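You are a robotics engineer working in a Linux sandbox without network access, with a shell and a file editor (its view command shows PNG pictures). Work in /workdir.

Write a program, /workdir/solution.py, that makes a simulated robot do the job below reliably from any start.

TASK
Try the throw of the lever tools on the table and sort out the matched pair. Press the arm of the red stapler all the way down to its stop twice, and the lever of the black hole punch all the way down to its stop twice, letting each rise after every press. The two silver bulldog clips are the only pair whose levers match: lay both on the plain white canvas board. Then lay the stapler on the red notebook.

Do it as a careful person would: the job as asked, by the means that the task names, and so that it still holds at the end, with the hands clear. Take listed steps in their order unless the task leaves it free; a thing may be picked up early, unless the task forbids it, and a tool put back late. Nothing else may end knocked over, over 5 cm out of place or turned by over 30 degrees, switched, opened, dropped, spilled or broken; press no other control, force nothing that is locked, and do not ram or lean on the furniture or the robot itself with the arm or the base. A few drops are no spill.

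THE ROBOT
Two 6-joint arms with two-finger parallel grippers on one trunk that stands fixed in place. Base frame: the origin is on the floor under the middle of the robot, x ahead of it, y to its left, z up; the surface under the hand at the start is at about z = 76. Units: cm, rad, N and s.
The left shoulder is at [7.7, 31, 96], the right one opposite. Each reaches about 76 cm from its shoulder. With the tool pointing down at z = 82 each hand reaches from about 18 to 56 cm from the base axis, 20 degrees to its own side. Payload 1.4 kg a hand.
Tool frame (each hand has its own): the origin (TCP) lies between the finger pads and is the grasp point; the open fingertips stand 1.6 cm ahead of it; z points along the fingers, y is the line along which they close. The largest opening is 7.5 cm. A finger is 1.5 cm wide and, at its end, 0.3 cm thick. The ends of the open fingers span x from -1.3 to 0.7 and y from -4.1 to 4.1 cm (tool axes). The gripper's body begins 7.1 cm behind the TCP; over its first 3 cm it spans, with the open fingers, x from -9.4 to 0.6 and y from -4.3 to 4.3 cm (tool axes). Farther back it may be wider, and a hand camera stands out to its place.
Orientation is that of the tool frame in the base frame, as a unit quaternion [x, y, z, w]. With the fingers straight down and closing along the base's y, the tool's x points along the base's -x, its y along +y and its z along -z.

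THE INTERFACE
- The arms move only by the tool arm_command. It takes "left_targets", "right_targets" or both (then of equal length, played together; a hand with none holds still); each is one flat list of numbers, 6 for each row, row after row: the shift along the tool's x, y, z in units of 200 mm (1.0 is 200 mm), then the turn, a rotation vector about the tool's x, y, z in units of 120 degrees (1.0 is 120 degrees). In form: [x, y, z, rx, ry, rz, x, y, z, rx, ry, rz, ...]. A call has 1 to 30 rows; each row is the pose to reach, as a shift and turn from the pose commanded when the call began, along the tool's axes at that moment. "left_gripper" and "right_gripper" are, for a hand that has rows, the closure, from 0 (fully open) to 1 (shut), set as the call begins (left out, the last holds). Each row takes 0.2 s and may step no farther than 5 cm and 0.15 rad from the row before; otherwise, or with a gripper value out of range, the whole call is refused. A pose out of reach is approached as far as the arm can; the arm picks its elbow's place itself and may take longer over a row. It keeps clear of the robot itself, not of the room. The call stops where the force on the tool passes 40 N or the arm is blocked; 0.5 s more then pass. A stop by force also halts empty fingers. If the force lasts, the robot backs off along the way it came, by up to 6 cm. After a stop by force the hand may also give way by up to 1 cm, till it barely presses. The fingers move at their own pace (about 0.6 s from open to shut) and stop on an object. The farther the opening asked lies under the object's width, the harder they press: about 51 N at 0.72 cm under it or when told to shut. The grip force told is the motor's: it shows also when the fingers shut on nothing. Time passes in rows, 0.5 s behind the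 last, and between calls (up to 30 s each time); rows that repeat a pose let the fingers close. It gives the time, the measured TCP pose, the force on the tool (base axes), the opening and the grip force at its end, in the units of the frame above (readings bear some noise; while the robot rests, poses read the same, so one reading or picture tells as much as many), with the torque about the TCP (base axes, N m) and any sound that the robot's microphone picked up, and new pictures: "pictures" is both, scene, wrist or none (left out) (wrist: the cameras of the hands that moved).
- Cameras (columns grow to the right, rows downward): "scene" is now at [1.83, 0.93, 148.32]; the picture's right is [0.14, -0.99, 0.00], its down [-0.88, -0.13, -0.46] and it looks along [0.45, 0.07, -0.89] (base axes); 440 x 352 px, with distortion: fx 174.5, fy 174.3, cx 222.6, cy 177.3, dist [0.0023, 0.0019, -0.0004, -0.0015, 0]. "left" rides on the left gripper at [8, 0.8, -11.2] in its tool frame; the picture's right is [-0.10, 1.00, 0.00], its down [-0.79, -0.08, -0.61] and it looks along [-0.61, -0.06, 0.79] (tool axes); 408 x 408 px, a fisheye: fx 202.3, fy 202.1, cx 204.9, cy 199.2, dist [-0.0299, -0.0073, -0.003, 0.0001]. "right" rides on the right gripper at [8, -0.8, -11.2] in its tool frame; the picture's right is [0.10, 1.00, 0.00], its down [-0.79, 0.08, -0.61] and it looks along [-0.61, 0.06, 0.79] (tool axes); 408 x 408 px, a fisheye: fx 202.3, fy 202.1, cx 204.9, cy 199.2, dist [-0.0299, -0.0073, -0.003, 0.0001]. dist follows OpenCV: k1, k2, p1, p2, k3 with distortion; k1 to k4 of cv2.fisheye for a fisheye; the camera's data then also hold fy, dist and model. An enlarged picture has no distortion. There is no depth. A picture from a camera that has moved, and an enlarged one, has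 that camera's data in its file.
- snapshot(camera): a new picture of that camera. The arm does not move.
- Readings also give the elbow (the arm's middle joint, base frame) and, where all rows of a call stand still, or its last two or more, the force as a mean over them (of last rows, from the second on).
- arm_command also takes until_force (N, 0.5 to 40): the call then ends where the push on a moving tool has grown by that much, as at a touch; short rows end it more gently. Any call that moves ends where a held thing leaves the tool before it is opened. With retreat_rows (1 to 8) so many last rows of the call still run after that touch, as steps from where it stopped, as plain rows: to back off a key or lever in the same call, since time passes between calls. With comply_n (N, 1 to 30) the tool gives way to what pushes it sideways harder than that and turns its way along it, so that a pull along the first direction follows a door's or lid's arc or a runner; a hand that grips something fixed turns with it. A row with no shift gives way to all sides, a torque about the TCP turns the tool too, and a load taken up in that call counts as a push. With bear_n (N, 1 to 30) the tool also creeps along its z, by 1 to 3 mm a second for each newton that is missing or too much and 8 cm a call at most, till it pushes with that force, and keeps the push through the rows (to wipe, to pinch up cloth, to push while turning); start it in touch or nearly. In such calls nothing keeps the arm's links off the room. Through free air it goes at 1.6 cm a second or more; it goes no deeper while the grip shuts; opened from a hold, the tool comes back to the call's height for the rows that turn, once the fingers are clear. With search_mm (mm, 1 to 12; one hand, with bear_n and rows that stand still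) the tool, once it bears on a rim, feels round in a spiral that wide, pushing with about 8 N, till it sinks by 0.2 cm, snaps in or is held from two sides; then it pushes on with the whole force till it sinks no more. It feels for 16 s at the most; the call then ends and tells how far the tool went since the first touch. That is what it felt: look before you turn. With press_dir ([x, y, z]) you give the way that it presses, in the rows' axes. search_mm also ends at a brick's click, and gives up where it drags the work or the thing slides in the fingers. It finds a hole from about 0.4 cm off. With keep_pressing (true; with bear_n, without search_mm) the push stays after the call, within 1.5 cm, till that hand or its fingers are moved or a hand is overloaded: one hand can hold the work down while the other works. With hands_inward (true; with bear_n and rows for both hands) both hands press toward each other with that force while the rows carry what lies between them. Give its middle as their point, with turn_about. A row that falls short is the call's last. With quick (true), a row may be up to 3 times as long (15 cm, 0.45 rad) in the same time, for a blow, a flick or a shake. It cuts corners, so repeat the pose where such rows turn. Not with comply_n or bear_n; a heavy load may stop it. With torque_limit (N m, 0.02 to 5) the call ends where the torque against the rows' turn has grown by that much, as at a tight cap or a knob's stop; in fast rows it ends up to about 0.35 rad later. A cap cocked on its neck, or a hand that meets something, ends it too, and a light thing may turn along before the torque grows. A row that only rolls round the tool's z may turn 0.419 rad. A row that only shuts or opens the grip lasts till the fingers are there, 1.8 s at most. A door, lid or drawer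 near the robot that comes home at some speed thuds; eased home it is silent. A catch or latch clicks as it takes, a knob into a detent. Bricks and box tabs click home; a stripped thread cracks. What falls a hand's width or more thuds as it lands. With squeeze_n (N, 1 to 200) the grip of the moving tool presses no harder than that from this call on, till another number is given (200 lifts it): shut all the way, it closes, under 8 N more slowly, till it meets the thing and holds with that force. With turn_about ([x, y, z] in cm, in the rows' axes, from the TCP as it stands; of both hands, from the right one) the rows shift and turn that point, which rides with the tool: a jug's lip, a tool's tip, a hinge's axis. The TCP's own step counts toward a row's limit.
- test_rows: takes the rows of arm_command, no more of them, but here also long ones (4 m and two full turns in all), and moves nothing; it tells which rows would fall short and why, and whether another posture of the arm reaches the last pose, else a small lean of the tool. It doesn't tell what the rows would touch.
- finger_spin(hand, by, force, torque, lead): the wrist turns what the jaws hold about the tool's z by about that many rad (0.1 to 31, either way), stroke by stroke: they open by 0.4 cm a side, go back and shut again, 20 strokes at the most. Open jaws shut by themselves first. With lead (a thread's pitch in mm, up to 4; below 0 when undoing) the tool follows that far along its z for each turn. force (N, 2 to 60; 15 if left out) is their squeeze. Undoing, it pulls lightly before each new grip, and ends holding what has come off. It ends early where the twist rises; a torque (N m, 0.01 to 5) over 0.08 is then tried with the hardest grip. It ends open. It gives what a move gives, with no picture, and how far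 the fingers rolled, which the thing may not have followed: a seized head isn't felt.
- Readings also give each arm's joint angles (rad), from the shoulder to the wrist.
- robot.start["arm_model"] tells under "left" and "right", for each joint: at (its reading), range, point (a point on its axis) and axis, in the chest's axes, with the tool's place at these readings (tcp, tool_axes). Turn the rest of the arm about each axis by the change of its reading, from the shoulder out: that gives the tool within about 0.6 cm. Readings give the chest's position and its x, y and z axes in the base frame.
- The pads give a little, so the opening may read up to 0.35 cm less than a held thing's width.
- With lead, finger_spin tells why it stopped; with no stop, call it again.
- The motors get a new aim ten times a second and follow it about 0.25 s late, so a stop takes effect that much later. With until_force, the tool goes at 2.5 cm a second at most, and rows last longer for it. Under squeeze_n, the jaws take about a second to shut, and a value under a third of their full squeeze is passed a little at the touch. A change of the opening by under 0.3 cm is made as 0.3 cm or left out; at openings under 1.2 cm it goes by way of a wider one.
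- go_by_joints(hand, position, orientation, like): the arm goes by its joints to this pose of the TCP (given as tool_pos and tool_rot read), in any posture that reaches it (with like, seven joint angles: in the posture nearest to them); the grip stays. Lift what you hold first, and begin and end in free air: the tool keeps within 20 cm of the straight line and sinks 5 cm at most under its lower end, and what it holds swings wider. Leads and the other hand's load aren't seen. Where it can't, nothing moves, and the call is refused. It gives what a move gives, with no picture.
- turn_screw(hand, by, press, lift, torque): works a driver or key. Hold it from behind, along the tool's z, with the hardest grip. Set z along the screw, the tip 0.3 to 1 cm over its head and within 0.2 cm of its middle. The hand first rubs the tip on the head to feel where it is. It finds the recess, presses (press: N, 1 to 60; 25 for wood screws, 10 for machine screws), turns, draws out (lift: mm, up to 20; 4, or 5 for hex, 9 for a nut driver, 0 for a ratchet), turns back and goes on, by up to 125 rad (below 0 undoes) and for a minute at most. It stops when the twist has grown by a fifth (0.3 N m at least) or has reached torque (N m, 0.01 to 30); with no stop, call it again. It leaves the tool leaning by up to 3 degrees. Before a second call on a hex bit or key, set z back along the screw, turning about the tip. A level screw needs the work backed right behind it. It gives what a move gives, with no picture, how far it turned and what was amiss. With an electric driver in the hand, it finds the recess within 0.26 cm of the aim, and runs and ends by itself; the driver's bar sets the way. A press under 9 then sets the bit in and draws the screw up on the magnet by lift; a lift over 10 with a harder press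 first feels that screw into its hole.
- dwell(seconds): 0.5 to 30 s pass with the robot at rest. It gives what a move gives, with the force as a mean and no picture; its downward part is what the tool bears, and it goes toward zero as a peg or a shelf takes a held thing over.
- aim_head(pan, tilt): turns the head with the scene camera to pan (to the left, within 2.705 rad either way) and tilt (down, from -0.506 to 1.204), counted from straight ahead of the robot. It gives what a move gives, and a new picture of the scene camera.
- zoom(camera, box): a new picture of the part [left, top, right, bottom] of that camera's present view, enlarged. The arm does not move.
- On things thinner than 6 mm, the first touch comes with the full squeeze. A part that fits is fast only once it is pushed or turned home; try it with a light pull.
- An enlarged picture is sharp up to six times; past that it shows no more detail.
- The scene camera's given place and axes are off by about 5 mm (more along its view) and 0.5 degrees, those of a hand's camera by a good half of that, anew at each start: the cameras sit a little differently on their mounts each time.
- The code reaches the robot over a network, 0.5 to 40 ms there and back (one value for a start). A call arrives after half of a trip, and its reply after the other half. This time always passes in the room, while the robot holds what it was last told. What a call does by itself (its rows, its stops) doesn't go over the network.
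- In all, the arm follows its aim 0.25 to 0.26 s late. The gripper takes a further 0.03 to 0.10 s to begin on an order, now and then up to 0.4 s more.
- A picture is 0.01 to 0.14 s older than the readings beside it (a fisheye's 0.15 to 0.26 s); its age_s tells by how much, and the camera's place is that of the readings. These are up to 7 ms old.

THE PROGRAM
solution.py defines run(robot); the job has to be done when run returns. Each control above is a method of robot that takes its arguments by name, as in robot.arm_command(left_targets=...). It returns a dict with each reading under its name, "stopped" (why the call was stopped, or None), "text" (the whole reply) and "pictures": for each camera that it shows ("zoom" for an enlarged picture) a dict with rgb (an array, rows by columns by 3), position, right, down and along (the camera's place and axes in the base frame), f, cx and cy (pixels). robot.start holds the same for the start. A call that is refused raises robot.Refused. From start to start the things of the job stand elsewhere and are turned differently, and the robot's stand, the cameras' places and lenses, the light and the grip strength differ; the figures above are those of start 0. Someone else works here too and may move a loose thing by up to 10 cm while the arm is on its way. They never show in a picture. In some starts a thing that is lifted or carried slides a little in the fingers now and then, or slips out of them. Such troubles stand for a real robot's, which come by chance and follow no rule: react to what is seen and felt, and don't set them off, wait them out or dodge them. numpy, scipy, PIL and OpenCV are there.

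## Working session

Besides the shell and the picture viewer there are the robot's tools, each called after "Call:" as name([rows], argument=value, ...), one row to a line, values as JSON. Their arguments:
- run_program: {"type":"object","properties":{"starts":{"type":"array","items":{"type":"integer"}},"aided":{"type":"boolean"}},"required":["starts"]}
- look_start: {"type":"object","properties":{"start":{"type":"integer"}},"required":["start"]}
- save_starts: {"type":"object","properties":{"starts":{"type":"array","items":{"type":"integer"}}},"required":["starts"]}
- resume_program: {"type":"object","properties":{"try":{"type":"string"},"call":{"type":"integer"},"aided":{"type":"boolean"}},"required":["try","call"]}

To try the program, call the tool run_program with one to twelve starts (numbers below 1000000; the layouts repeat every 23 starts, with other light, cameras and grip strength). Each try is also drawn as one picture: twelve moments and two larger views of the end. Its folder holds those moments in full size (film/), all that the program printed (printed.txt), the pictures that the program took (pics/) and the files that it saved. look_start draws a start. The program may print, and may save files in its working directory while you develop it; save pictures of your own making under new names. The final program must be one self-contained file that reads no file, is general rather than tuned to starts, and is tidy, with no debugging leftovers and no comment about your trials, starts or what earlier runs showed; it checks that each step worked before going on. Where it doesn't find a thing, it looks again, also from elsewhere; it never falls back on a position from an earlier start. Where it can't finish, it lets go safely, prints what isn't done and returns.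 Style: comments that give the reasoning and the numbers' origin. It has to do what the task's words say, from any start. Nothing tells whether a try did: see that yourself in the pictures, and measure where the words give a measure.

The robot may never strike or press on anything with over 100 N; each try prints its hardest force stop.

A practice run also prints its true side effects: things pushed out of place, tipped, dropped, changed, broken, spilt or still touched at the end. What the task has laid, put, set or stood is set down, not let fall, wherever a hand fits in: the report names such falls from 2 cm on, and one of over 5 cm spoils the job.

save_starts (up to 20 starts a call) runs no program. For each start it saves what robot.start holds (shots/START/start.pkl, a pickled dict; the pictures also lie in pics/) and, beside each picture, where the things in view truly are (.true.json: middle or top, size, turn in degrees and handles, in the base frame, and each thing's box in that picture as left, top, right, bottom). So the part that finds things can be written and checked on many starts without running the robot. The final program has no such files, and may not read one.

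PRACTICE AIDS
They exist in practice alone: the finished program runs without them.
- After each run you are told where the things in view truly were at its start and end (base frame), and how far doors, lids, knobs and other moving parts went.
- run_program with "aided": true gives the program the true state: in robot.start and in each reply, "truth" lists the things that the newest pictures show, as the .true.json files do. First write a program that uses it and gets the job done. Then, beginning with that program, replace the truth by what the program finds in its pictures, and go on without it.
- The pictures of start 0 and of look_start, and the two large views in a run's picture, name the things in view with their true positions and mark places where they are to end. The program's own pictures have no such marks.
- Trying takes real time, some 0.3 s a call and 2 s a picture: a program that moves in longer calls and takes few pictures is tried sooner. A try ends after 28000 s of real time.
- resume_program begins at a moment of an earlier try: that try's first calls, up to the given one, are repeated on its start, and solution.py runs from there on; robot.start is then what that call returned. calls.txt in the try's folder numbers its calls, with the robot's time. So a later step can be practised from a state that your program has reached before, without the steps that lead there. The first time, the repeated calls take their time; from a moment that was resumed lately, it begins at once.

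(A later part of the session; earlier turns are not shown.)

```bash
    local = np.mgrid[-half_x + 2:half_x - 1.9, -half_y + 2:half_y - 1.9:0.8, 0:2 * np.pi:np.pi / 12].reshape(3, -1).T
    poses = spin(local, target_pose[2]) + target_pose
    inside = inset(footprint(kind, poses), target, target_pose).min(-1)
    cost = 1.5 * (2 - np.minimum(inside, 2)) + 3 * np.maximum(0.5 - inside, 0) + 0.05 * np.hypot(*local.T[:2])
    cost[inside < {"clip": 0.5, "stapler": -2.0}[kind]] = np.inf
    if other is not None:
        # The first clip keeps to one half of the board, best the one far from the second.
        lengthwise = footprint(kind, local)[..., 1] * np.sign(local[:, 1:2])
        cost += np.where(lengthwise.min(-1) < 0.9, 20, 0) - 0.15 * np.hypot(*(poses - other).T[:2])
    return poses[np.isfinite(cost)], cost[np.isfinite(cost)] - cost.min()


def plan_route(grasp, start, end, obstacles, things):
    """The cheapest level way between two hand poses: low, so that a thing that slips doesn't
    fall far, and round what is in the way. Returns the cost and the poses to pass."""
    points = np.r_[hand_points(grasp.width), grasp.points]
    across = spin(np.r_[(end - start)[:2], 0], np.pi / 2)
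    across = np.r_[across / (np.linalg.norm(across) + 1e-6), 0, 0]
    # Between the things there is table; farther out there may be none.
    hull = cv2.convexHull(np.array([pose[:2] for poses in things.values() for pose in poses], np.float32))
    level = grasp.pose(np.zeros(3), 0.0)[2]
    best = np.inf, None
    for height in GRASPS[grasp.kind]["heights"]:
        first, last = raised(start, level + height - start[2]), raised(end, level + height - end[2])
        for detour in (0, 4, -4, 8, -8, 13, -13):
            cost = 0.3 * height + 4 * (height > 5) + 0.1 * abs(detour)
            middle = grasp.arm.unwound((first + last) / 2 + detour * across)
            if cost >= best[0] or (detour and cv2.pointPolygonTest(hull, tuple(middle[:2]), True) < -3):
                continue
            path = np.r_[np.linspace(first, middle, 16), np.linspace(middle, last, 16)]
            cost += strain(grasp.arm.margin(path).min()) + crowding(obstacles.room(path, points).min())
            if cost < best[0]:
                best = cost, (first, middle, last)
    return best


def plan_transfer(arms, kind, thing, spots, costs, base, obstacles, things, penalty):
    """The best Grasp, the thing's pose among spots (on a surface of height base) and the route."""
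    way, options = GRASPS[kind], []
    for grasp in (Grasp(arm, kind, flip, shift, tilt) for arm in arms for flip in (0, np.pi)
                  for shift in way["shifts"] for tilt in way["tilts"]):
        arm, start = grasp.arm, grasp.pose(thing, support(things, thing))
        descent = np.linspace(start, approach(start)[1], 4)
        cost = (reach_cost(arm, start) + crowding(obstacles.room(descent, hand_points(7.5)).min())
                + 2 * grasp.tilt ** 2 + 0.5 * abs(grasp.shift) + penalty.get((arm.name, grasp.flip), 0))
        if not np.isfinite(cost):
            continue
        ends = grasp.pose(spots, base)
        total = cost + costs + 0.15 * np.abs(ends[:, 3] - start[3])
        # The bare geometry sorts out most poses; only the best of the rest get the full check.
        bend = arm.solve(ends[:, :3], tool_axes(ends))[0]
        rough = total + strain(np.minimum(bend - JOINT_LOW, JOINT_HIGH - bend).min(-1) + 0.05)
        rough += crowding(obstacles.clearance(carried(grasp.points[::3], ends) + 0.8 * UP * (base > 1) * 3))
        few = [i for i in np.argsort(rough)[:150] if np.isfinite(rough[i])]
        if not few:
            continue
        total = total[few] + reach_cost(arm, ends[few]) + crowding(
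            obstacles.room(ends[few], np.r_[hand_points(grasp.width + 1.6), grasp.points[:0]]))
        total += rough[few] * 0 + crowding(obstacles.clearance(carried(grasp.points, ends[few]) + 2.4 * UP * (base > 1)))
        options += [(total[i], grasp, spots[few[i]], start, ends[few[i]]) for i in np.argsort(total)[:12:2]]
    best = np.inf, None
    for cost, grasp, spot, start, end in sorted(options, key=lambda option: option[0])[:40]:
        if cost + 0.3 * way["heights"][0] < best[0]:
            extra, route = plan_route(grasp, start, end, obstacles, things)
            if cost + extra < best[0]:
                best = cost + extra, (grasp, spot, route)
    DEBUG("plan", kind, best[0], best[1] and (best[1][0].arm.name, best[1][0].flip, best[1][0].shift, best[1][0].tilt, best[1][1].round(2), np.round(best[1][2], 1).tolist()))
    return best[1]


E
python3 - <<'E'
s=open('/workdir/src/5_plan.py').read()
a=s.index("        # The bare geometry sorts"); b=s.index("        options += [(total[i]")
s=s[:a]+'''        # The thing's own clearance is taken at carrying height, clear of what it is laid on.
        total += crowding(obstacles.clearance(carried(grasp.points, ends) + 2 * UP * (base > 1)))
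        # The bare geometry sorts out most poses; only the best of the rest get the full check.
        angles = arm.solve(ends[:, :3], tool_axes(ends))[0]
        rough = total + strain(np.minimum(angles - JOINT_LOW, JOINT_HIGH - angles).min(-1) + 0.05)
        few = np.argsort(rough)[:150]
        total = total[few] + reach_cost(arm, ends[few]) + crowding(
            obstacles.room(ends[few], hand_points(grasp.width + RELEASE)))
'''+s[b:]
s=s.replace('''

class Obstacles''','''# To let go, the fingers open by this much.
RELEASE = 1.6


class Obstacles''',1)
open('/workdir/src/5_plan.py','w').write(s)
E
cat > 6_job.py <<'E'
# ---------------------------------------------------------------- the job

class Job:
    def __init__(self, robot):
        self.robot = robot
        self.hands = [Hand(name, robot) for name in ("left", "right")]
        self.table, self.things = None, {}
        self.presses = {"stapler": 0, "hole punch": 0}
        self.penalty = {}

    # -- looking

    def withdraw(self, hand):
        """Up from the things, then aside, out of the head camera's way."""
        aside = np.array([24, 43 * hand.side, TABLE + 21, 0.4 * hand.side, 0.15])
        if np.abs(hand.aim - aside).max() < 0.1:
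            return
        if hand.aim[2] < TRAVEL - 0.5:
            self.try_moves(hand, raised(hand.aim, TRAVEL - hand.aim[2], 0.4), pace=2)
        self.try_moves(hand, aside, opening=7.5)

    @staticmethod
    def try_moves(hand, pose, **options):
        """A move that may fall short at a joint's end; it is then taken up from there."""
        for _ in range(3):
            try:
                return hand.move(pose, **options)
            except Setback as trouble:
                DEBUG("try_moves", trouble)

    def survey(self, pan=0.0, tilt=1.0):
        """Maps the table with the head camera and finds the things on it."""
        for hand in self.hands:
            self.withdraw(hand)
        whole = self.robot.aim_head(pan=pan, tilt=tilt)["pictures"]["scene"]
        tiles, size = [], whole["rgb"].shape[1::-1]
        for xs in ((MAP_X[0] + 2, 52), (47, MAP_X[1])):
            for ys in ((MAP_Y[0] + 2, 3), (-3, MAP_Y[1] - 2)):
                corners = np.clip(project(whole, [(x, y, TABLE) for x in xs for y in ys]), 0, size)
                box = np.r_[np.floor(corners.min(0)), np.ceil(corners.max(0))].astype(int)
                tiles.append(self.robot.zoom(camera="scene", box=box.tolist())["pictures"]["zoom"])
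        self.table = make_map(whole, tiles)
        self.things = find_things(self.table, self.things)
        DEBUG("things", {k: np.round(v, 2).tolist() for k, v in self.things.items()})

    def look_from_above(self, hand, y=12.0, yaw=0.0):
        hand.move(np.array([36, y * hand.side, TABLE + 16, yaw * hand.side, 0.1]), rest=2, opening=7.5, picture=True)
        return hand.look(self.table)

    def find(self, *kinds):
        """Surveys the table; what is missing is sought again with the hands' cameras."""
        def missing():
            return [kind for kind in kinds if len(self.things[kind]) < (2 if kind == "clip" else 1)]

        self.survey()
        for hand in self.hands:
            if not hand.sightings:
                self.look_from_above(hand)
                self.withdraw(hand)
        if missing():
            self.survey(pan=0.25, tilt=0.9)
        for hand, y, yaw in [(hand, *place) for place in ((22, 0.0), (8, -0.9)) for hand in self.hands]:
            if not missing():
                return
            found = find_things(self.look_from_above(hand, y, yaw).top_down(), {})
            self.withdraw(hand)
            for kind in missing():
                new = [pose for pose in found[kind]
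                       if all(np.hypot(*(pose - old)[:2]) > 3 for old in self.things[kind])]
                self.things[kind] = (self.things[kind] + new)[:2 if kind == "clip" else 1]
        if missing():
            raise Setback("can't find the " + " or the ".join(missing()))

    def confirm(self, view, kind, pose, base):
        """The thing's pose from close by. Raises if it is no longer where it was seen."""
        likeness, seen = refine(view, kind, pose, base)
        DEBUG("confirm", kind, round(likeness, 2), (seen - pose).round(2))
        if likeness < FOUND[kind] - 0.1 or np.hypot(*(seen - pose)[:2]) > 1.2 or abs(seen[2] - pose[2]) > 0.2:
            raise Setback(f"the {kind} is not where it was")
        return seen

    def come_over(self, hand, pose, opening, kind, thing):
        """Brings the hand to the hover over pose, and returns the thing's pose seen from there."""
        high, hover = approach(pose)
        hand.move(high, opening=opening)
        hand.move(hover, pace=1.5, rest=2, picture=True)
        return self.confirm(hand.look(self.table), kind, thing, support(self.things, thing))

    # -- pressing

    def press_twice(self, kind):
        thing = self.things[kind][0]
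        obstacles = Obstacles(self.table, self.things, without=thing)
        hand, turned, tilt = plan_press(self.hands, kind, thing, obstacles, self.penalty)
        DEBUG("press plan", hand.name, turned, tilt)
        self.penalty[hand.name] = self.penalty.get(hand.name, 0) + 0.3
        base = support(self.things, thing)
        while self.presses[kind] < 2:
            pose = raised(press_pose(hand, kind, thing, turned, tilt), base)
            thing = self.come_over(hand, pose, 0, kind, thing)
            self.press(hand, kind, raised(press_pose(hand, kind, thing, turned, tilt), base))

    def press(self, hand, kind, touch):
        """One stroke down to the stop and up again. The arm is a spring of about 4 N/cm, so
        the command goes on, a cm at a time, until more force brings no more travel."""
        _, top, bottom, firm = LEVERS[kind]
        ready = raised(touch, 1.2)
        hand.move(ready, pace=1.0, rest=1)
        hand.settle(ready)
        try:
            stroke = []
            for depth in np.arange(1.0, 15.0):
                hand.move(raised(touch, -depth), pace=0.6, rest=2)
                offset, force = hand.position() - touch[:3], hand.push()
                stroke.append((force, -offset[2]))
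                if -offset[2] > top - bottom + 1.2 or np.hypot(*offset[:2]) > 2.0:
                    raise Setback(f"the fingers missed the {kind}'s lever")
                # At the stop, 4 N more move the hand by under 0.25 cm; on the spring alone
                # they move it by 0.7 cm or more.
                lighter = [travel for push, travel in stroke if push < force - 4]
                if force > firm and lighter and stroke[-1][1] - lighter[-1] < 0.35:
                    DEBUG("stroke", np.round(stroke, 2).tolist())
                    if stroke[-1][1] < top - bottom - 1.0:
                        raise Setback(f"the {kind}'s lever stopped too early")
                    self.presses[kind] += 1
                    return
                if force > 33:
                    break
            raise Setback(f"the {kind}'s lever didn't reach its stop")
        finally:
            # Slowly up and off the lever, which rises under the fingers.
            hand.move(raised(touch, 2.0), pace=1.2, rest=2)

    # -- carrying

    def transfer(self, kind, thing, target, other=None):
        target_pose, base = self.things[target][0], TARGETS[target][1]
        obstacles = Obstacles(self.table, self.things, without=thing)
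        plan = plan_transfer(self.hands, kind, thing, *berths(kind, target, target_pose, other), base,
                             obstacles, self.things, self.penalty)
        if plan is None:
            raise Setback(f"no hand can bring the {kind} to the {target}")
        grasp, spot, route = plan
        hand, floor = grasp.arm, support(self.things, thing)
        self.penalty[hand.name, grasp.flip] = self.penalty.get((hand.name, grasp.flip), 0) + 0.3
        seen = self.come_over(hand, grasp.pose(thing, floor), 7.5, kind, thing)
        start = grasp.pose(seen, floor)
        self.pick(grasp, start)
        hand.move(route[0], pace=1.0, rest=1)
        self.check_held(grasp)
        hand.settle(route[0], 0.4)
        hand.move(*route[1:], pace=1.8, rest=2, picture=True)
        self.check_held(grasp)
        try:
            self.confirm(hand.look(self.table, grasp.parts), target, target_pose, 0.0)
        except Setback:
            # The way just come is known to be free; the thing goes back until all is seen anew.
            hand.move(*route[1::-1], pace=1.8, rest=1)
            self.set_down(grasp, start)
            raise
        self.set_down(grasp, grasp.pose(spot, base))
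        self.things[kind] = [spot if pose is thing else pose for pose in self.things[kind]]

    def pick(self, grasp, pose):
        hand = grasp.arm
        # The last correction sideways is made before the fingers are beside the thing.
        near = raised(pose, 2.2, 0.4)
        hand.move(near, pace=1.0, rest=1)
        hand.settle(near, 0.25)
        hand.move(pose, pace=0.7, rest=1)
        hand.settle(pose, 0.25)
        hand.grip(0)
        DEBUG("gripped", hand.opening())
        if abs(hand.opening() - grasp.width) > 0.7:
            raise Setback(f"the fingers didn't get the {grasp.kind} squarely")

    @staticmethod
    def check_held(grasp):
        if grasp.arm.opening() < grasp.width - 1.5:
            raise Setback(f"the {grasp.kind} has slipped out")

    @staticmethod
    def set_down(grasp, pose):
        """The command goes a little below the surface, so the thing rests there when let go."""
        hand = grasp.arm
        hand.settle(raised(pose, hand.aim[2] - pose[2]), 0.3)
        for depth in (0.4, 0.9, 1.4):
            hand.move(raised(pose, -depth), pace=0.6, rest=1)
            if hand.position()[2] < pose[2] + 0.1:
                break
        hand.grip(grasp.width + RELEASE)
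        hand.move(approach(pose)[1], pace=1.0)

    def let_go(self):
        """After a setback: opens any hand that is down among the things."""
        for hand in self.hands:
            if hand.aim[2] < TRAVEL - 0.5 and hand.opening() < 7:
                self.try_moves(hand, hand.aim, rest=4, opening=7.5)

    # -- the order of the steps

    def next_step(self):
        """Looks, and does the first step that is still open. Returns False if there is none."""
        for kind, count in self.presses.items():
            if count < 2:
                self.find(kind)
                self.press_twice(kind)
                return True
        self.find("clip", "board", "stapler", "notebook")
        board, notebook, stapler = (self.things[kind][0] for kind in ("board", "notebook", "stapler"))
        loose = [clip for clip in self.things["clip"] if not lies_on("clip", clip, "board", board)]
        if loose:
            loose.sort(key=lambda clip: np.hypot(*(clip - board)[:2]))
            self.transfer("clip", loose[0], "board", *loose[1:])
        elif not lies_on("stapler", stapler, "notebook", notebook):
            self.transfer("stapler", stapler, "notebook")
        else:
            return False
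        return True


def run(robot):
    job = Job(robot)
    for _ in range(12):
        try:
            if not job.next_step():
                print("Done.")
                return
        except Setback as trouble:
            print("Setback:", trouble)
            DEBUG("SETBACK", trouble)
            job.let_go()
    print("Not done.")
E
cat > ../dev/dbg.py <<'E'


# ---- development harness
import pickle as _pk, time as _tm, traceback as _tb
_LOG = []
def DEBUG(*a):
    with open('log.txt', 'a') as f: print(len(_LOG), *a, file=f)
class _Rec:
    def __init__(s, r): s._r = r; s.start = r.start; s.Refused = r.Refused
    def __getattr__(s, n):
        def f(**k):
            o = getattr(s._r, n)(**k); _LOG.append((n, k, o)); return o
        return f
_run = run
def run(robot):
    np.set_printoptions(suppress=True, linewidth=250)
    try: _run(_Rec(robot))
    finally: _pk.dump((robot.start, _LOG), open('log.pkl', 'wb'))
E
cat > ../dev/build.sh <<'E'
cd /workdir; cat src/[1-6]_*.py > dev/sol.py; cat dev/sol.py dev/dbg.py > solution.py
E
sh ../dev/build.sh; cd ../dev; python3 t.py | grep -E 'clip|start'
```

```text
006_start2 12.6
   clip [[0.9, -0.3, 0.2], [0.5, -0.1, -2.0]] [0.79, 0.79, 0.61, 0.37, 0.36, 0.35, 0.35, 0.34, 0.33, 0.33]
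006_start7 12.0
   clip [[0.7, -0.3, 0.8], [0.9, 0.0, 0.8]] [0.8, 0.74, 0.44, 0.44, 0.31, 0.31, 0.3, 0.3, 0.27, 0.27]
006_start18 12.7
   clip [[-0.1, -0.1, 0.0], [-0.0, 0.3, 0.5]] [0.75, 0.75, 0.75, 0.52, 0.52, 0.37, 0.28, 0.28, 0.27, 0.25]
007_start23 12.4
   clip [[1.2, 0.3, 0.5], [1.0, 0.6, -4.5]] [0.63, 0.63, 0.62, 0.59, 0.59, 0.4, 0.35, 0.34, 0.33, 0.33]
008_start5 12.1
   clip [[-0.3, -0.1, -2.3], [-5.0, 45.3, -82.2]] [0.53, 0.53, 0.53, 0.45, 0.43, 0.43, 0.37, 0.37, 0.37, 0.25]
```

```bash
cd /workdir; ls; wc -l src/*; cat src/1_head.py src/2_cam.py
```

```text
dev
pics
runs
shots
solution.py
src
start0
  131 src/1_head.py
  226 src/2_cam.py
  154 src/3_find.py
  249 src/4_arm.py
  221 src/5_plan.py
  233 src/6_job.py
 1214 total
"""Press the stapler and the hole punch twice each, lay both bulldog clips on the
canvas board, then lay the stapler on the notebook.

Before every step the arms go aside and the head camera makes a map of the table,
in which the things are found by their outlines. The arms' readings are off by up to
2 cm and 6 degrees, so each picture of a hand camera is matched with that map: this
tells where the hand truly is, and whether the thing still lies where it was seen.

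Units are cm, rad and N, in the base frame as the head camera sees it.
A thing's pose is (x, y, yaw); a hand's pose is (x, y, z, yaw, tilt).
"""
import cv2
import numpy as np
from scipy import ndimage
from scipy.optimize import least_squares
from scipy.spatial.transform import Rotation

TABLE = 76.0
UP = np.array([0.0, 0.0, 1.0])


class Setback(Exception):
    """A step has not worked; it is begun anew after a fresh look."""


def wrap(angle):
    return (angle + np.pi) % (2 * np.pi) - np.pi


def ramp(value, low, high):
    return np.clip((value - low) / (high - low), 0, 1)


def dot(a, b):
    return (a * b).sum(-1)


def turn(rotvec):
    return Rotation.from_rotvec(rotvec).as_matrix()


def spin(points, yaw):
    """Points (..., 2 or 3) turned about the vertical."""
    c, s = np.cos(yaw), np.sin(yaw)
    x, y = points[..., 0], points[..., 1]
    parts = [c * x - s * y, s * x + c * y, *np.moveaxis(points[..., 2:], -1, 0)]
    return np.stack(np.broadcast_arrays(*parts), -1)


def placed(points, pose):
    """A thing's own points in the base frame, the thing standing on the table."""
    return spin(np.asarray(points, float), pose[2]) + (pose[0], pose[1], TABLE)


# ---------------------------------------------------------------- shapes

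def slab(profile, half_width):
    """Corners of an (x, z) profile drawn out to both sides in y."""
    return np.array([(x, s * half_width, z) for x, z in profile for s in (-1, 1)], float)


def block(x0, x1, half_width, height):
    return slab([(x0, 0), (x1, 0), (x1, height), (x0, height)], half_width)


def rounded(half_length, half_width, height):
    return np.r_[block(0.5 - half_length, half_length - 0.5, half_width, height),
                 block(-half_length, half_length, half_width - 0.5, height)]


CIRCLE = np.linspace(0, 2 * np.pi, 12, endpoint=False)


def clip_handle(x, z, slope, radius=0.85):
    along = radius * np.cos(CIRCLE)
    return np.c_[x - along * np.cos(slope), radius * np.sin(CIRCLE), z + along * np.sin(slope)]


# Each thing as convex parts with a colour, measured from close pictures of it.
SHAPES = {
    # Hinge at +x; the red arm rises toward the nose.
    "stapler": [
        ("dark", rounded(7.4, 1.85, 0.7)),
        ("dark", block(4.0, 6.5, 1.4, 3.0)),
        ("scarlet", np.r_[slab([(7.0, 3.2), (0, 4.8), (-4, 5.0), (-6.9, 5.1)], 1.75),
                          slab([(6.75, 4.1), (0, 5.55), (-6.6, 5.7)], 1.35)])],
    # Hinge at +x; the lever rises toward -x.
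    "hole punch": [
        ("dark", rounded(5.25, 5.75, 1.5)),
        ("dark", block(0, 4.2, 5.1, 3.9)),
        ("dark", np.r_[slab([(3.8, 3.85)], 4.8),
                       slab([(-0.2, 6.2), (-4.8, 7.45), (-4.8, 6.7)], 5.25)])],
    # Jaws with their lip at +x, the barrel, one handle lying and one standing up.
    "clip": [
        ("metal", slab([(2.2, 0), (0.4, 0), (1.0, 1.7)], 2.55)),
        ("metal", slab(np.c_[0.3 + 0.68 * np.cos(CIRCLE), 0.9 + 0.68 * np.sin(CIRCLE)], 2.35)),
        ("metal", clip_handle(-1.35, 0.2, 0)),
        ("metal", np.r_[slab([(0.4, 0.1)], 1.7), slab([(-1.35, 0.1)], 0.3)]),
        ("metal", clip_handle(-0.15, 2.85, 0.9)),
        ("metal", np.r_[slab([(1.0, 1.7)], 1.7), slab([(-0.15, 2.85)], 0.3)])],
    "board": [("white", slab([(-5, 0.3), (5, 0.3)], 7.5))],
    "notebook": [("red", slab([(-7.6, 1.4), (7.6, 1.4)], 10.5))],
}
# Half sizes and height of what things are laid on, and the outlines of those things.
TARGETS = {"board": ((5.0, 7.5), 0.3), "notebook": ((7.5, 10.4), 1.4)}
FOOTPRINTS = {"clip": np.r_[slab([(2.2, 0), (-0.4, 0)], 2.55), slab([(-2.2, 0)], 0.6)][:, :2],
              "stapler": slab([(-7.4, 0), (7.4, 0)], 1.8)[:, :2]}

# Sections of a finger in the tool's axes: z, x from, x to, thickness. The first is as
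# specified; the others are measured from pictures of the hand.
FINGER = np.array([(1.6, -1.3, 0.7, 0.3), (-2.5, -3.0, 0.8, 1.2), (-6.5, -7.5, 0.8, 2.9)])
HAND_BODY = np.array([(x, y, z) for x in np.linspace(-9.4, 0.6, 6)
                      for y in np.linspace(-4.6, 4.6, 5) for z in (-7.1, -10.1)])
# The camera is a 2.2 cm cube on a stalk; this box covers it on either hand.
HAND_CAMERA = np.array([(x, y, z) for x in (7.4, 10.4) for y in (-2, 0, 2) for z in (-10.8, -13.8)]
                       + [(x, 0, -11) for x in (2.5, 5)])


def finger_points(opening, side, depths, across=2):
    sections = [[np.interp(-z, -FINGER[:, 0], FINGER[:, i]) for i in (1, 2, 3)] for z in depths]
    return np.array([(x, side * (opening / 2 + y), z) for z, (x0, x1, thick) in zip(depths, sections)
                     for x in np.linspace(x0, x1, across) for y in (0, thick)])


def hand_points(opening):
    """Points on the hand, in the tool's axes, for keeping it clear of things."""
    depths = np.linspace(1.6, -6.5, 7)
    return np.r_[finger_points(opening, 1, depths, 3), finger_points(opening, -1, depths, 3),
                 HAND_BODY, HAND_CAMERA]


# ---------------------------------------------------------------- cameras

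# The mapped part of the table covers all that the arms reach in front of the robot.
MAP_X, MAP_Y, MAP_SCALE = (12.0, 88.0), (-48.0, 48.0), 6.0
MAP_SIZE = (int(np.ptp(MAP_X) * MAP_SCALE), int(np.ptp(MAP_Y) * MAP_SCALE))


def project(cam, points):
    """Pixels (column, row) of points. The head camera's slight distortion is left out:
    everything is measured in its enlarged pictures, which have none."""
    d = np.asarray(points, float) - cam["position"]
    x, y, z = d @ cam["right"], d @ cam["down"], d @ cam["along"]
    if cam.get("model") == "fisheye":
        r = np.hypot(x, y) + 1e-9
        angle = np.minimum(np.arctan2(r, z), 1.5)
        scale = angle * np.polyval([*cam["dist"][::-1], 1], angle ** 2) / r
    else:
        scale = 1 / np.maximum(z, 1e-3)
    return np.stack([cam["cx"] + cam["f"] * x * scale,
                     cam["cy"] + cam.get("fy", cam["f"]) * y * scale], -1)


def on_table(cam, pixels):
    """Where the rays of these pixels meet the table."""
    x = (pixels[..., 0] - cam["cx"]) / cam["f"]
    y = (pixels[..., 1] - cam["cy"]) / cam.get("fy", cam["f"])
    z = np.ones_like(x)
    if cam.get("model") == "fisheye":
        r = angle = np.hypot(x, y) + 1e-9
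        for _ in range(6):
            angle = np.minimum(r / np.polyval([*cam["dist"][::-1], 1], angle ** 2), 1.5)
        z = r / np.tan(angle)
    ray = np.stack([x, y, z], -1) @ np.array([cam["right"], cam["down"], cam["along"]])
    return cam["position"] + ray * (TABLE - cam["position"][2]) / np.minimum(ray[..., 2:], -1e-3)


def pixel_grid(shape):
    return np.dstack(np.meshgrid(np.arange(shape[1]), np.arange(shape[0]))).astype(float)


def looking_down(eye):
    """A made-up camera at eye whose picture of the table is the map."""
    return {"position": np.asarray(eye, float), "right": np.array([0.0, -1, 0]),
            "down": np.array([-1.0, 0, 0]), "along": -UP, "f": MAP_SCALE * (eye[2] - TABLE),
            "cx": (MAP_Y[1] - eye[1]) * MAP_SCALE, "cy": (MAP_X[1] - eye[0]) * MAP_SCALE}


MAP_POINTS = on_table(looking_down((0, 0, 150)), pixel_grid(MAP_SIZE))


def sample(cam, image, points):
    """What cam's image shows at a grid of points; 0 outside it."""
    pixels = project(cam, points).astype(np.float32)
    return cv2.remap(image.astype(np.float32), pixels[..., 0], pixels[..., 1], cv2.INTER_LINEAR)


def shifted(cam, change):
    """The camera moved by change[:3] and turned by the rotation vector change[3:]."""
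    axes = {name: turn(change[3:]) @ cam[name] for name in ("right", "down", "along")}
    return {**cam, **axes, "position": cam["position"] + change[:3]}


def blur(image, sigma):
    return cv2.GaussianBlur(image.astype(np.float32), (0, 0), sigma)


def grow(mask, radius):
    disc = cv2.getStructuringElement(cv2.MORPH_ELLIPSE, (2 * int(radius) + 1,) * 2)
    return cv2.dilate(mask.astype(np.uint8), disc) > 0


def shrink(mask, radius):
    return ~grow(~mask, radius)


def paint(image, pixels, value):
    """Fills the convex hull of pixels, to a sixteenth of a pixel."""
    hull = cv2.convexHull(np.rint(np.clip(pixels, -2000, 2000) * 16).astype(np.int32))
    cv2.fillConvexPoly(image, hull, value, cv2.LINE_8, 4)


def edges(image, strong):
    """Edge direction as a doubled angle, so that it makes no difference which side is the
    lighter; its length tends to 1 for slopes over strong."""
    gx, gy = cv2.Sobel(image, -1, 1, 0) / 8, cv2.Sobel(image, -1, 0, 1) / 8
    xx, yy, xy = (np.atleast_3d(g).mean(2) for g in (gx * gx, gy * gy, gx * gy))
    power = xx + yy + 1e-9
    return np.dstack([xx - yy, 2 * xy]) * (np.tanh(np.sqrt(power) / strong) / power)[..., None]


class View:
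    """A picture made ready for finding things. Its colours are given as multiples of the
    table's wood, which takes out each camera's brightness and cast."""

    def __init__(self, cam, colours, seen):
        self.cam, self.colours, self.seen = cam, colours, seen
        # The 0.04 keeps the grain of black pixels from looking like colour.
        r, g, b = cv2.split(np.log(blur(colours, 0.7) + 0.04) - np.float32(np.log(1.04)))
        # In these logarithms, (r - g, b - g) is (-0.19, 0.28) for grey and white, (-0.13,
        # 0.20) for the paper, (0.52, 0.26) for the stapler and (0.28, 0.29) for the glossy
        # notebook. So redness is 0 for all that is wood, paper or grey.
        redness = (r - g) + 0.65 * (b - g)
        lit = ramp(r, -1.1, -0.8)
        red = ramp(redness, 0.14, 0.28) * lit
        grey = ramp(b - g, 0.13, 0.22) * ramp(-r, -0.02, 0.15)
        dark = np.maximum(ramp(-r, 0.45, 0.8), grey) * (1 - red)
        # Bright steel is grey with black reflections close by, and glints in between.
        near_black = cv2.dilate(ramp(-r, 0.8, 1.2), np.ones((11, 11)))
        self.colour = {
            "red": red,
            "scarlet": ramp(redness, 0.25, 0.45) * lit,
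            "dark": dark,
            "metal": cv2.morphologyEx(dark * near_black, cv2.MORPH_CLOSE, np.ones((5, 5))),
            "white": ramp(b, 0.2, 0.4) * (1 - red) * (0.5 + 0.5 * ramp(b - g, 0.2, 0.25)),
        }
        self.edges = edges(np.log(blur(colours, 0.9) + 0.2), 0.035)

    def top_down(self):
        return View(looking_down(self.cam["position"]), sample(self.cam, self.colours, MAP_POINTS),
                    sample(self.cam, self.seen, MAP_POINTS) > 0.99)


def make_map(whole, tiles):
    """Joins the head camera's enlarged pictures into one View from above."""
    overview = sample(whole, whole["rgb"], MAP_POINTS)
    rgb, weight = 1e-3 * overview, 1e-3
    for tile in tiles:
        part = sample(tile, tile["rgb"], MAP_POINTS)
        inside = sample(tile, np.ones(tile["rgb"].shape[:2]), MAP_POINTS) > 0.999
        # Each picture has an exposure of its own.
        usable = inside & (overview.min(2) > 40) & (overview.max(2) < 245)
        part *= np.median(overview[usable] / (part[usable] + 0.1), 0)
        feather = cv2.distanceTransform(inside.astype(np.uint8), cv2.DIST_L1, 3).clip(0, 30)[..., None]
        rgb, weight = rgb + feather * part, weight + feather
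    rgb /= weight
    # Of the bright pixels, the wood is the third that has the least blue.
    bright = rgb[rgb[..., 0] > 0.6 * np.percentile(rgb[..., 0], 85)]
    yellowness = bright[:, 1] / (bright[:, 2] + 1)
    low, high = np.percentile(yellowness, (65, 90))
    colours = rgb / np.median(bright[(yellowness > low) & (yellowness < high)], 0)
    # The table is the hull of the largest bright region. The dark beyond its edge is left
    # out, or it would pass for part of a clip lying there.
    regions, _ = ndimage.label(shrink(blur(colours[..., 0], 1) > 0.6, 2))
    largest = regions == 1 + np.bincount(regions.ravel())[1:].argmax()
    table = np.zeros(MAP_SIZE, np.uint8)
    paint(table, np.argwhere(largest)[:, ::-1], 1)
    return View(looking_down(whole["position"]), colours, table > 0)


def texture(colours):
    """Grain and spots, without shading and at an even contrast."""
    log = np.log(colours + 0.07)
    return np.tanh((blur(log, 1.2) - blur(log, 4.5)) / 0.04)


def match_patches(cam, detail, usable, table, reach):
    """Compares patches of a hand picture with the map as cam would see it. Returns their
    middles and, for each, the likeness at all shifts up to reach pixels."""
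    half = 10
    points = on_table(cam, pixel_grid(usable.shape))
    # Beyond 55 cm the table is seen at too flat an angle.
    known = (sample(table.cam, table.seen, points) > 0.99) & (
        np.linalg.norm(points - cam["position"], axis=2) < 55)
    expected = texture(sample(table.cam, table.colours, points)) * shrink(known, 3)[..., None]
    expected = np.pad(expected, ((reach, reach), (reach, reach), (0, 0)))
    good = shrink(usable & known, half + 2)
    middles = [(x, y) for y in range(half, good.shape[0] - half, 12)
               for x in range(half, good.shape[1] - half, 12) if good[y, x]]
    far = half + 1 + 2 * reach
    likeness = [cv2.matchTemplate(expected[y - half:y + far, x - half:x + far],
                                  detail[y - half:y + half + 1, x - half:x + half + 1],
                                  cv2.TM_CCOEFF_NORMED) for x, y in middles]
    return np.array(middles), np.array(likeness)


def peak(likeness):
    """The best shift to a fraction of a pixel, and a weight matrix that is small along the
    wood's grain, where the shift is not determined. None if nothing matches."""
    row, col = np.unravel_index(likeness.argmax(), likeness.shape)
    if likeness[row, col] < 0.45 or min(row, col) == 0 or max(row, col) == len(likeness) - 1:
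        return None
    q = likeness[row - 1:row + 2, col - 1:col + 2]
    slope = np.array([q[1, 2] - q[1, 0], q[2, 1] - q[0, 1]]) / 2
    mixed = (q[2, 2] + q[0, 0] - q[0, 2] - q[2, 0]) / 4
    sharpness, axes = np.linalg.eigh(-np.array([[q[1, 2] + q[1, 0] - 2 * q[1, 1], mixed],
                                                [mixed, q[2, 1] + q[0, 1] - 2 * q[1, 1]]]))
    sharpness = np.maximum(sharpness, 1e-3)
    shift = np.array([col, row]) - len(likeness) // 2 + np.clip(axes @ (slope @ axes / sharpness), -1, 1)
    return shift, (axes * np.sqrt(sharpness / 0.1)) @ axes.T


def register(cam, usable, table):
    """The change of a hand camera's pose that makes its picture agree with the map, or None."""
    detail = texture(cam["rgb"] / np.float32(170))
    # First a vote among all turns up to 7 degrees, which move the picture by up to 28 px.
    reach = 28
    middles, likeness = match_patches(cam, detail, usable, table, reach)
    if len(middles) < 20:
        return None
    points = on_table(cam, middles)
    flow = np.stack([(project(shifted(cam, 1e-3 * axis), points) - middles) / 1e-3
                     for axis in np.eye(6)[3:]], -1)
    turns = np.radians(np.mgrid[-7:7.1:0.5, -7:7.1:0.5, -7:7.1:0.5].reshape(3, -1).T)
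    at = np.clip(np.rint(reach - np.einsum("pij,tj->tpi", flow, turns)), 0, 2 * reach).astype(int)
    votes = ndimage.maximum_filter(np.maximum(likeness, 0) ** 2, (1, 3, 3))
    change = np.r_[0, 0, 0, turns[votes[np.arange(len(middles)), at[..., 1], at[..., 0]].sum(1).argmax()]]
    # Then all six values. Things that stand up from the table fall out as outliers.
    for reach in (7, 4):
        guess = shifted(cam, change)
        middles, likeness = match_patches(guess, detail, usable, table, reach)
        matches = [(middle, *found) for middle, found in zip(middles, map(peak, likeness)) if found]
        if len(matches) < 20:
            return None
        middles, shifts, weights = map(np.array, zip(*matches))
        points = on_table(guess, middles + shifts)

        def misfit(trial):
            error = np.einsum("pij,pj->pi", weights, project(shifted(cam, trial), points) - middles)
            return np.r_[error.ravel(), 0.5 * trial[:3]]

        fit = least_squares(misfit, change, loss="cauchy", f_scale=0.5, x_scale=[0.3] * 3 + [0.01] * 3)
        change = fit.x
    agreeing = np.linalg.norm(fit.fun[:-3].reshape(-1, 2), axis=1) < 1
    return change if agreeing.sum() >= 20 and agreeing.mean() > 0.5 else None
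```

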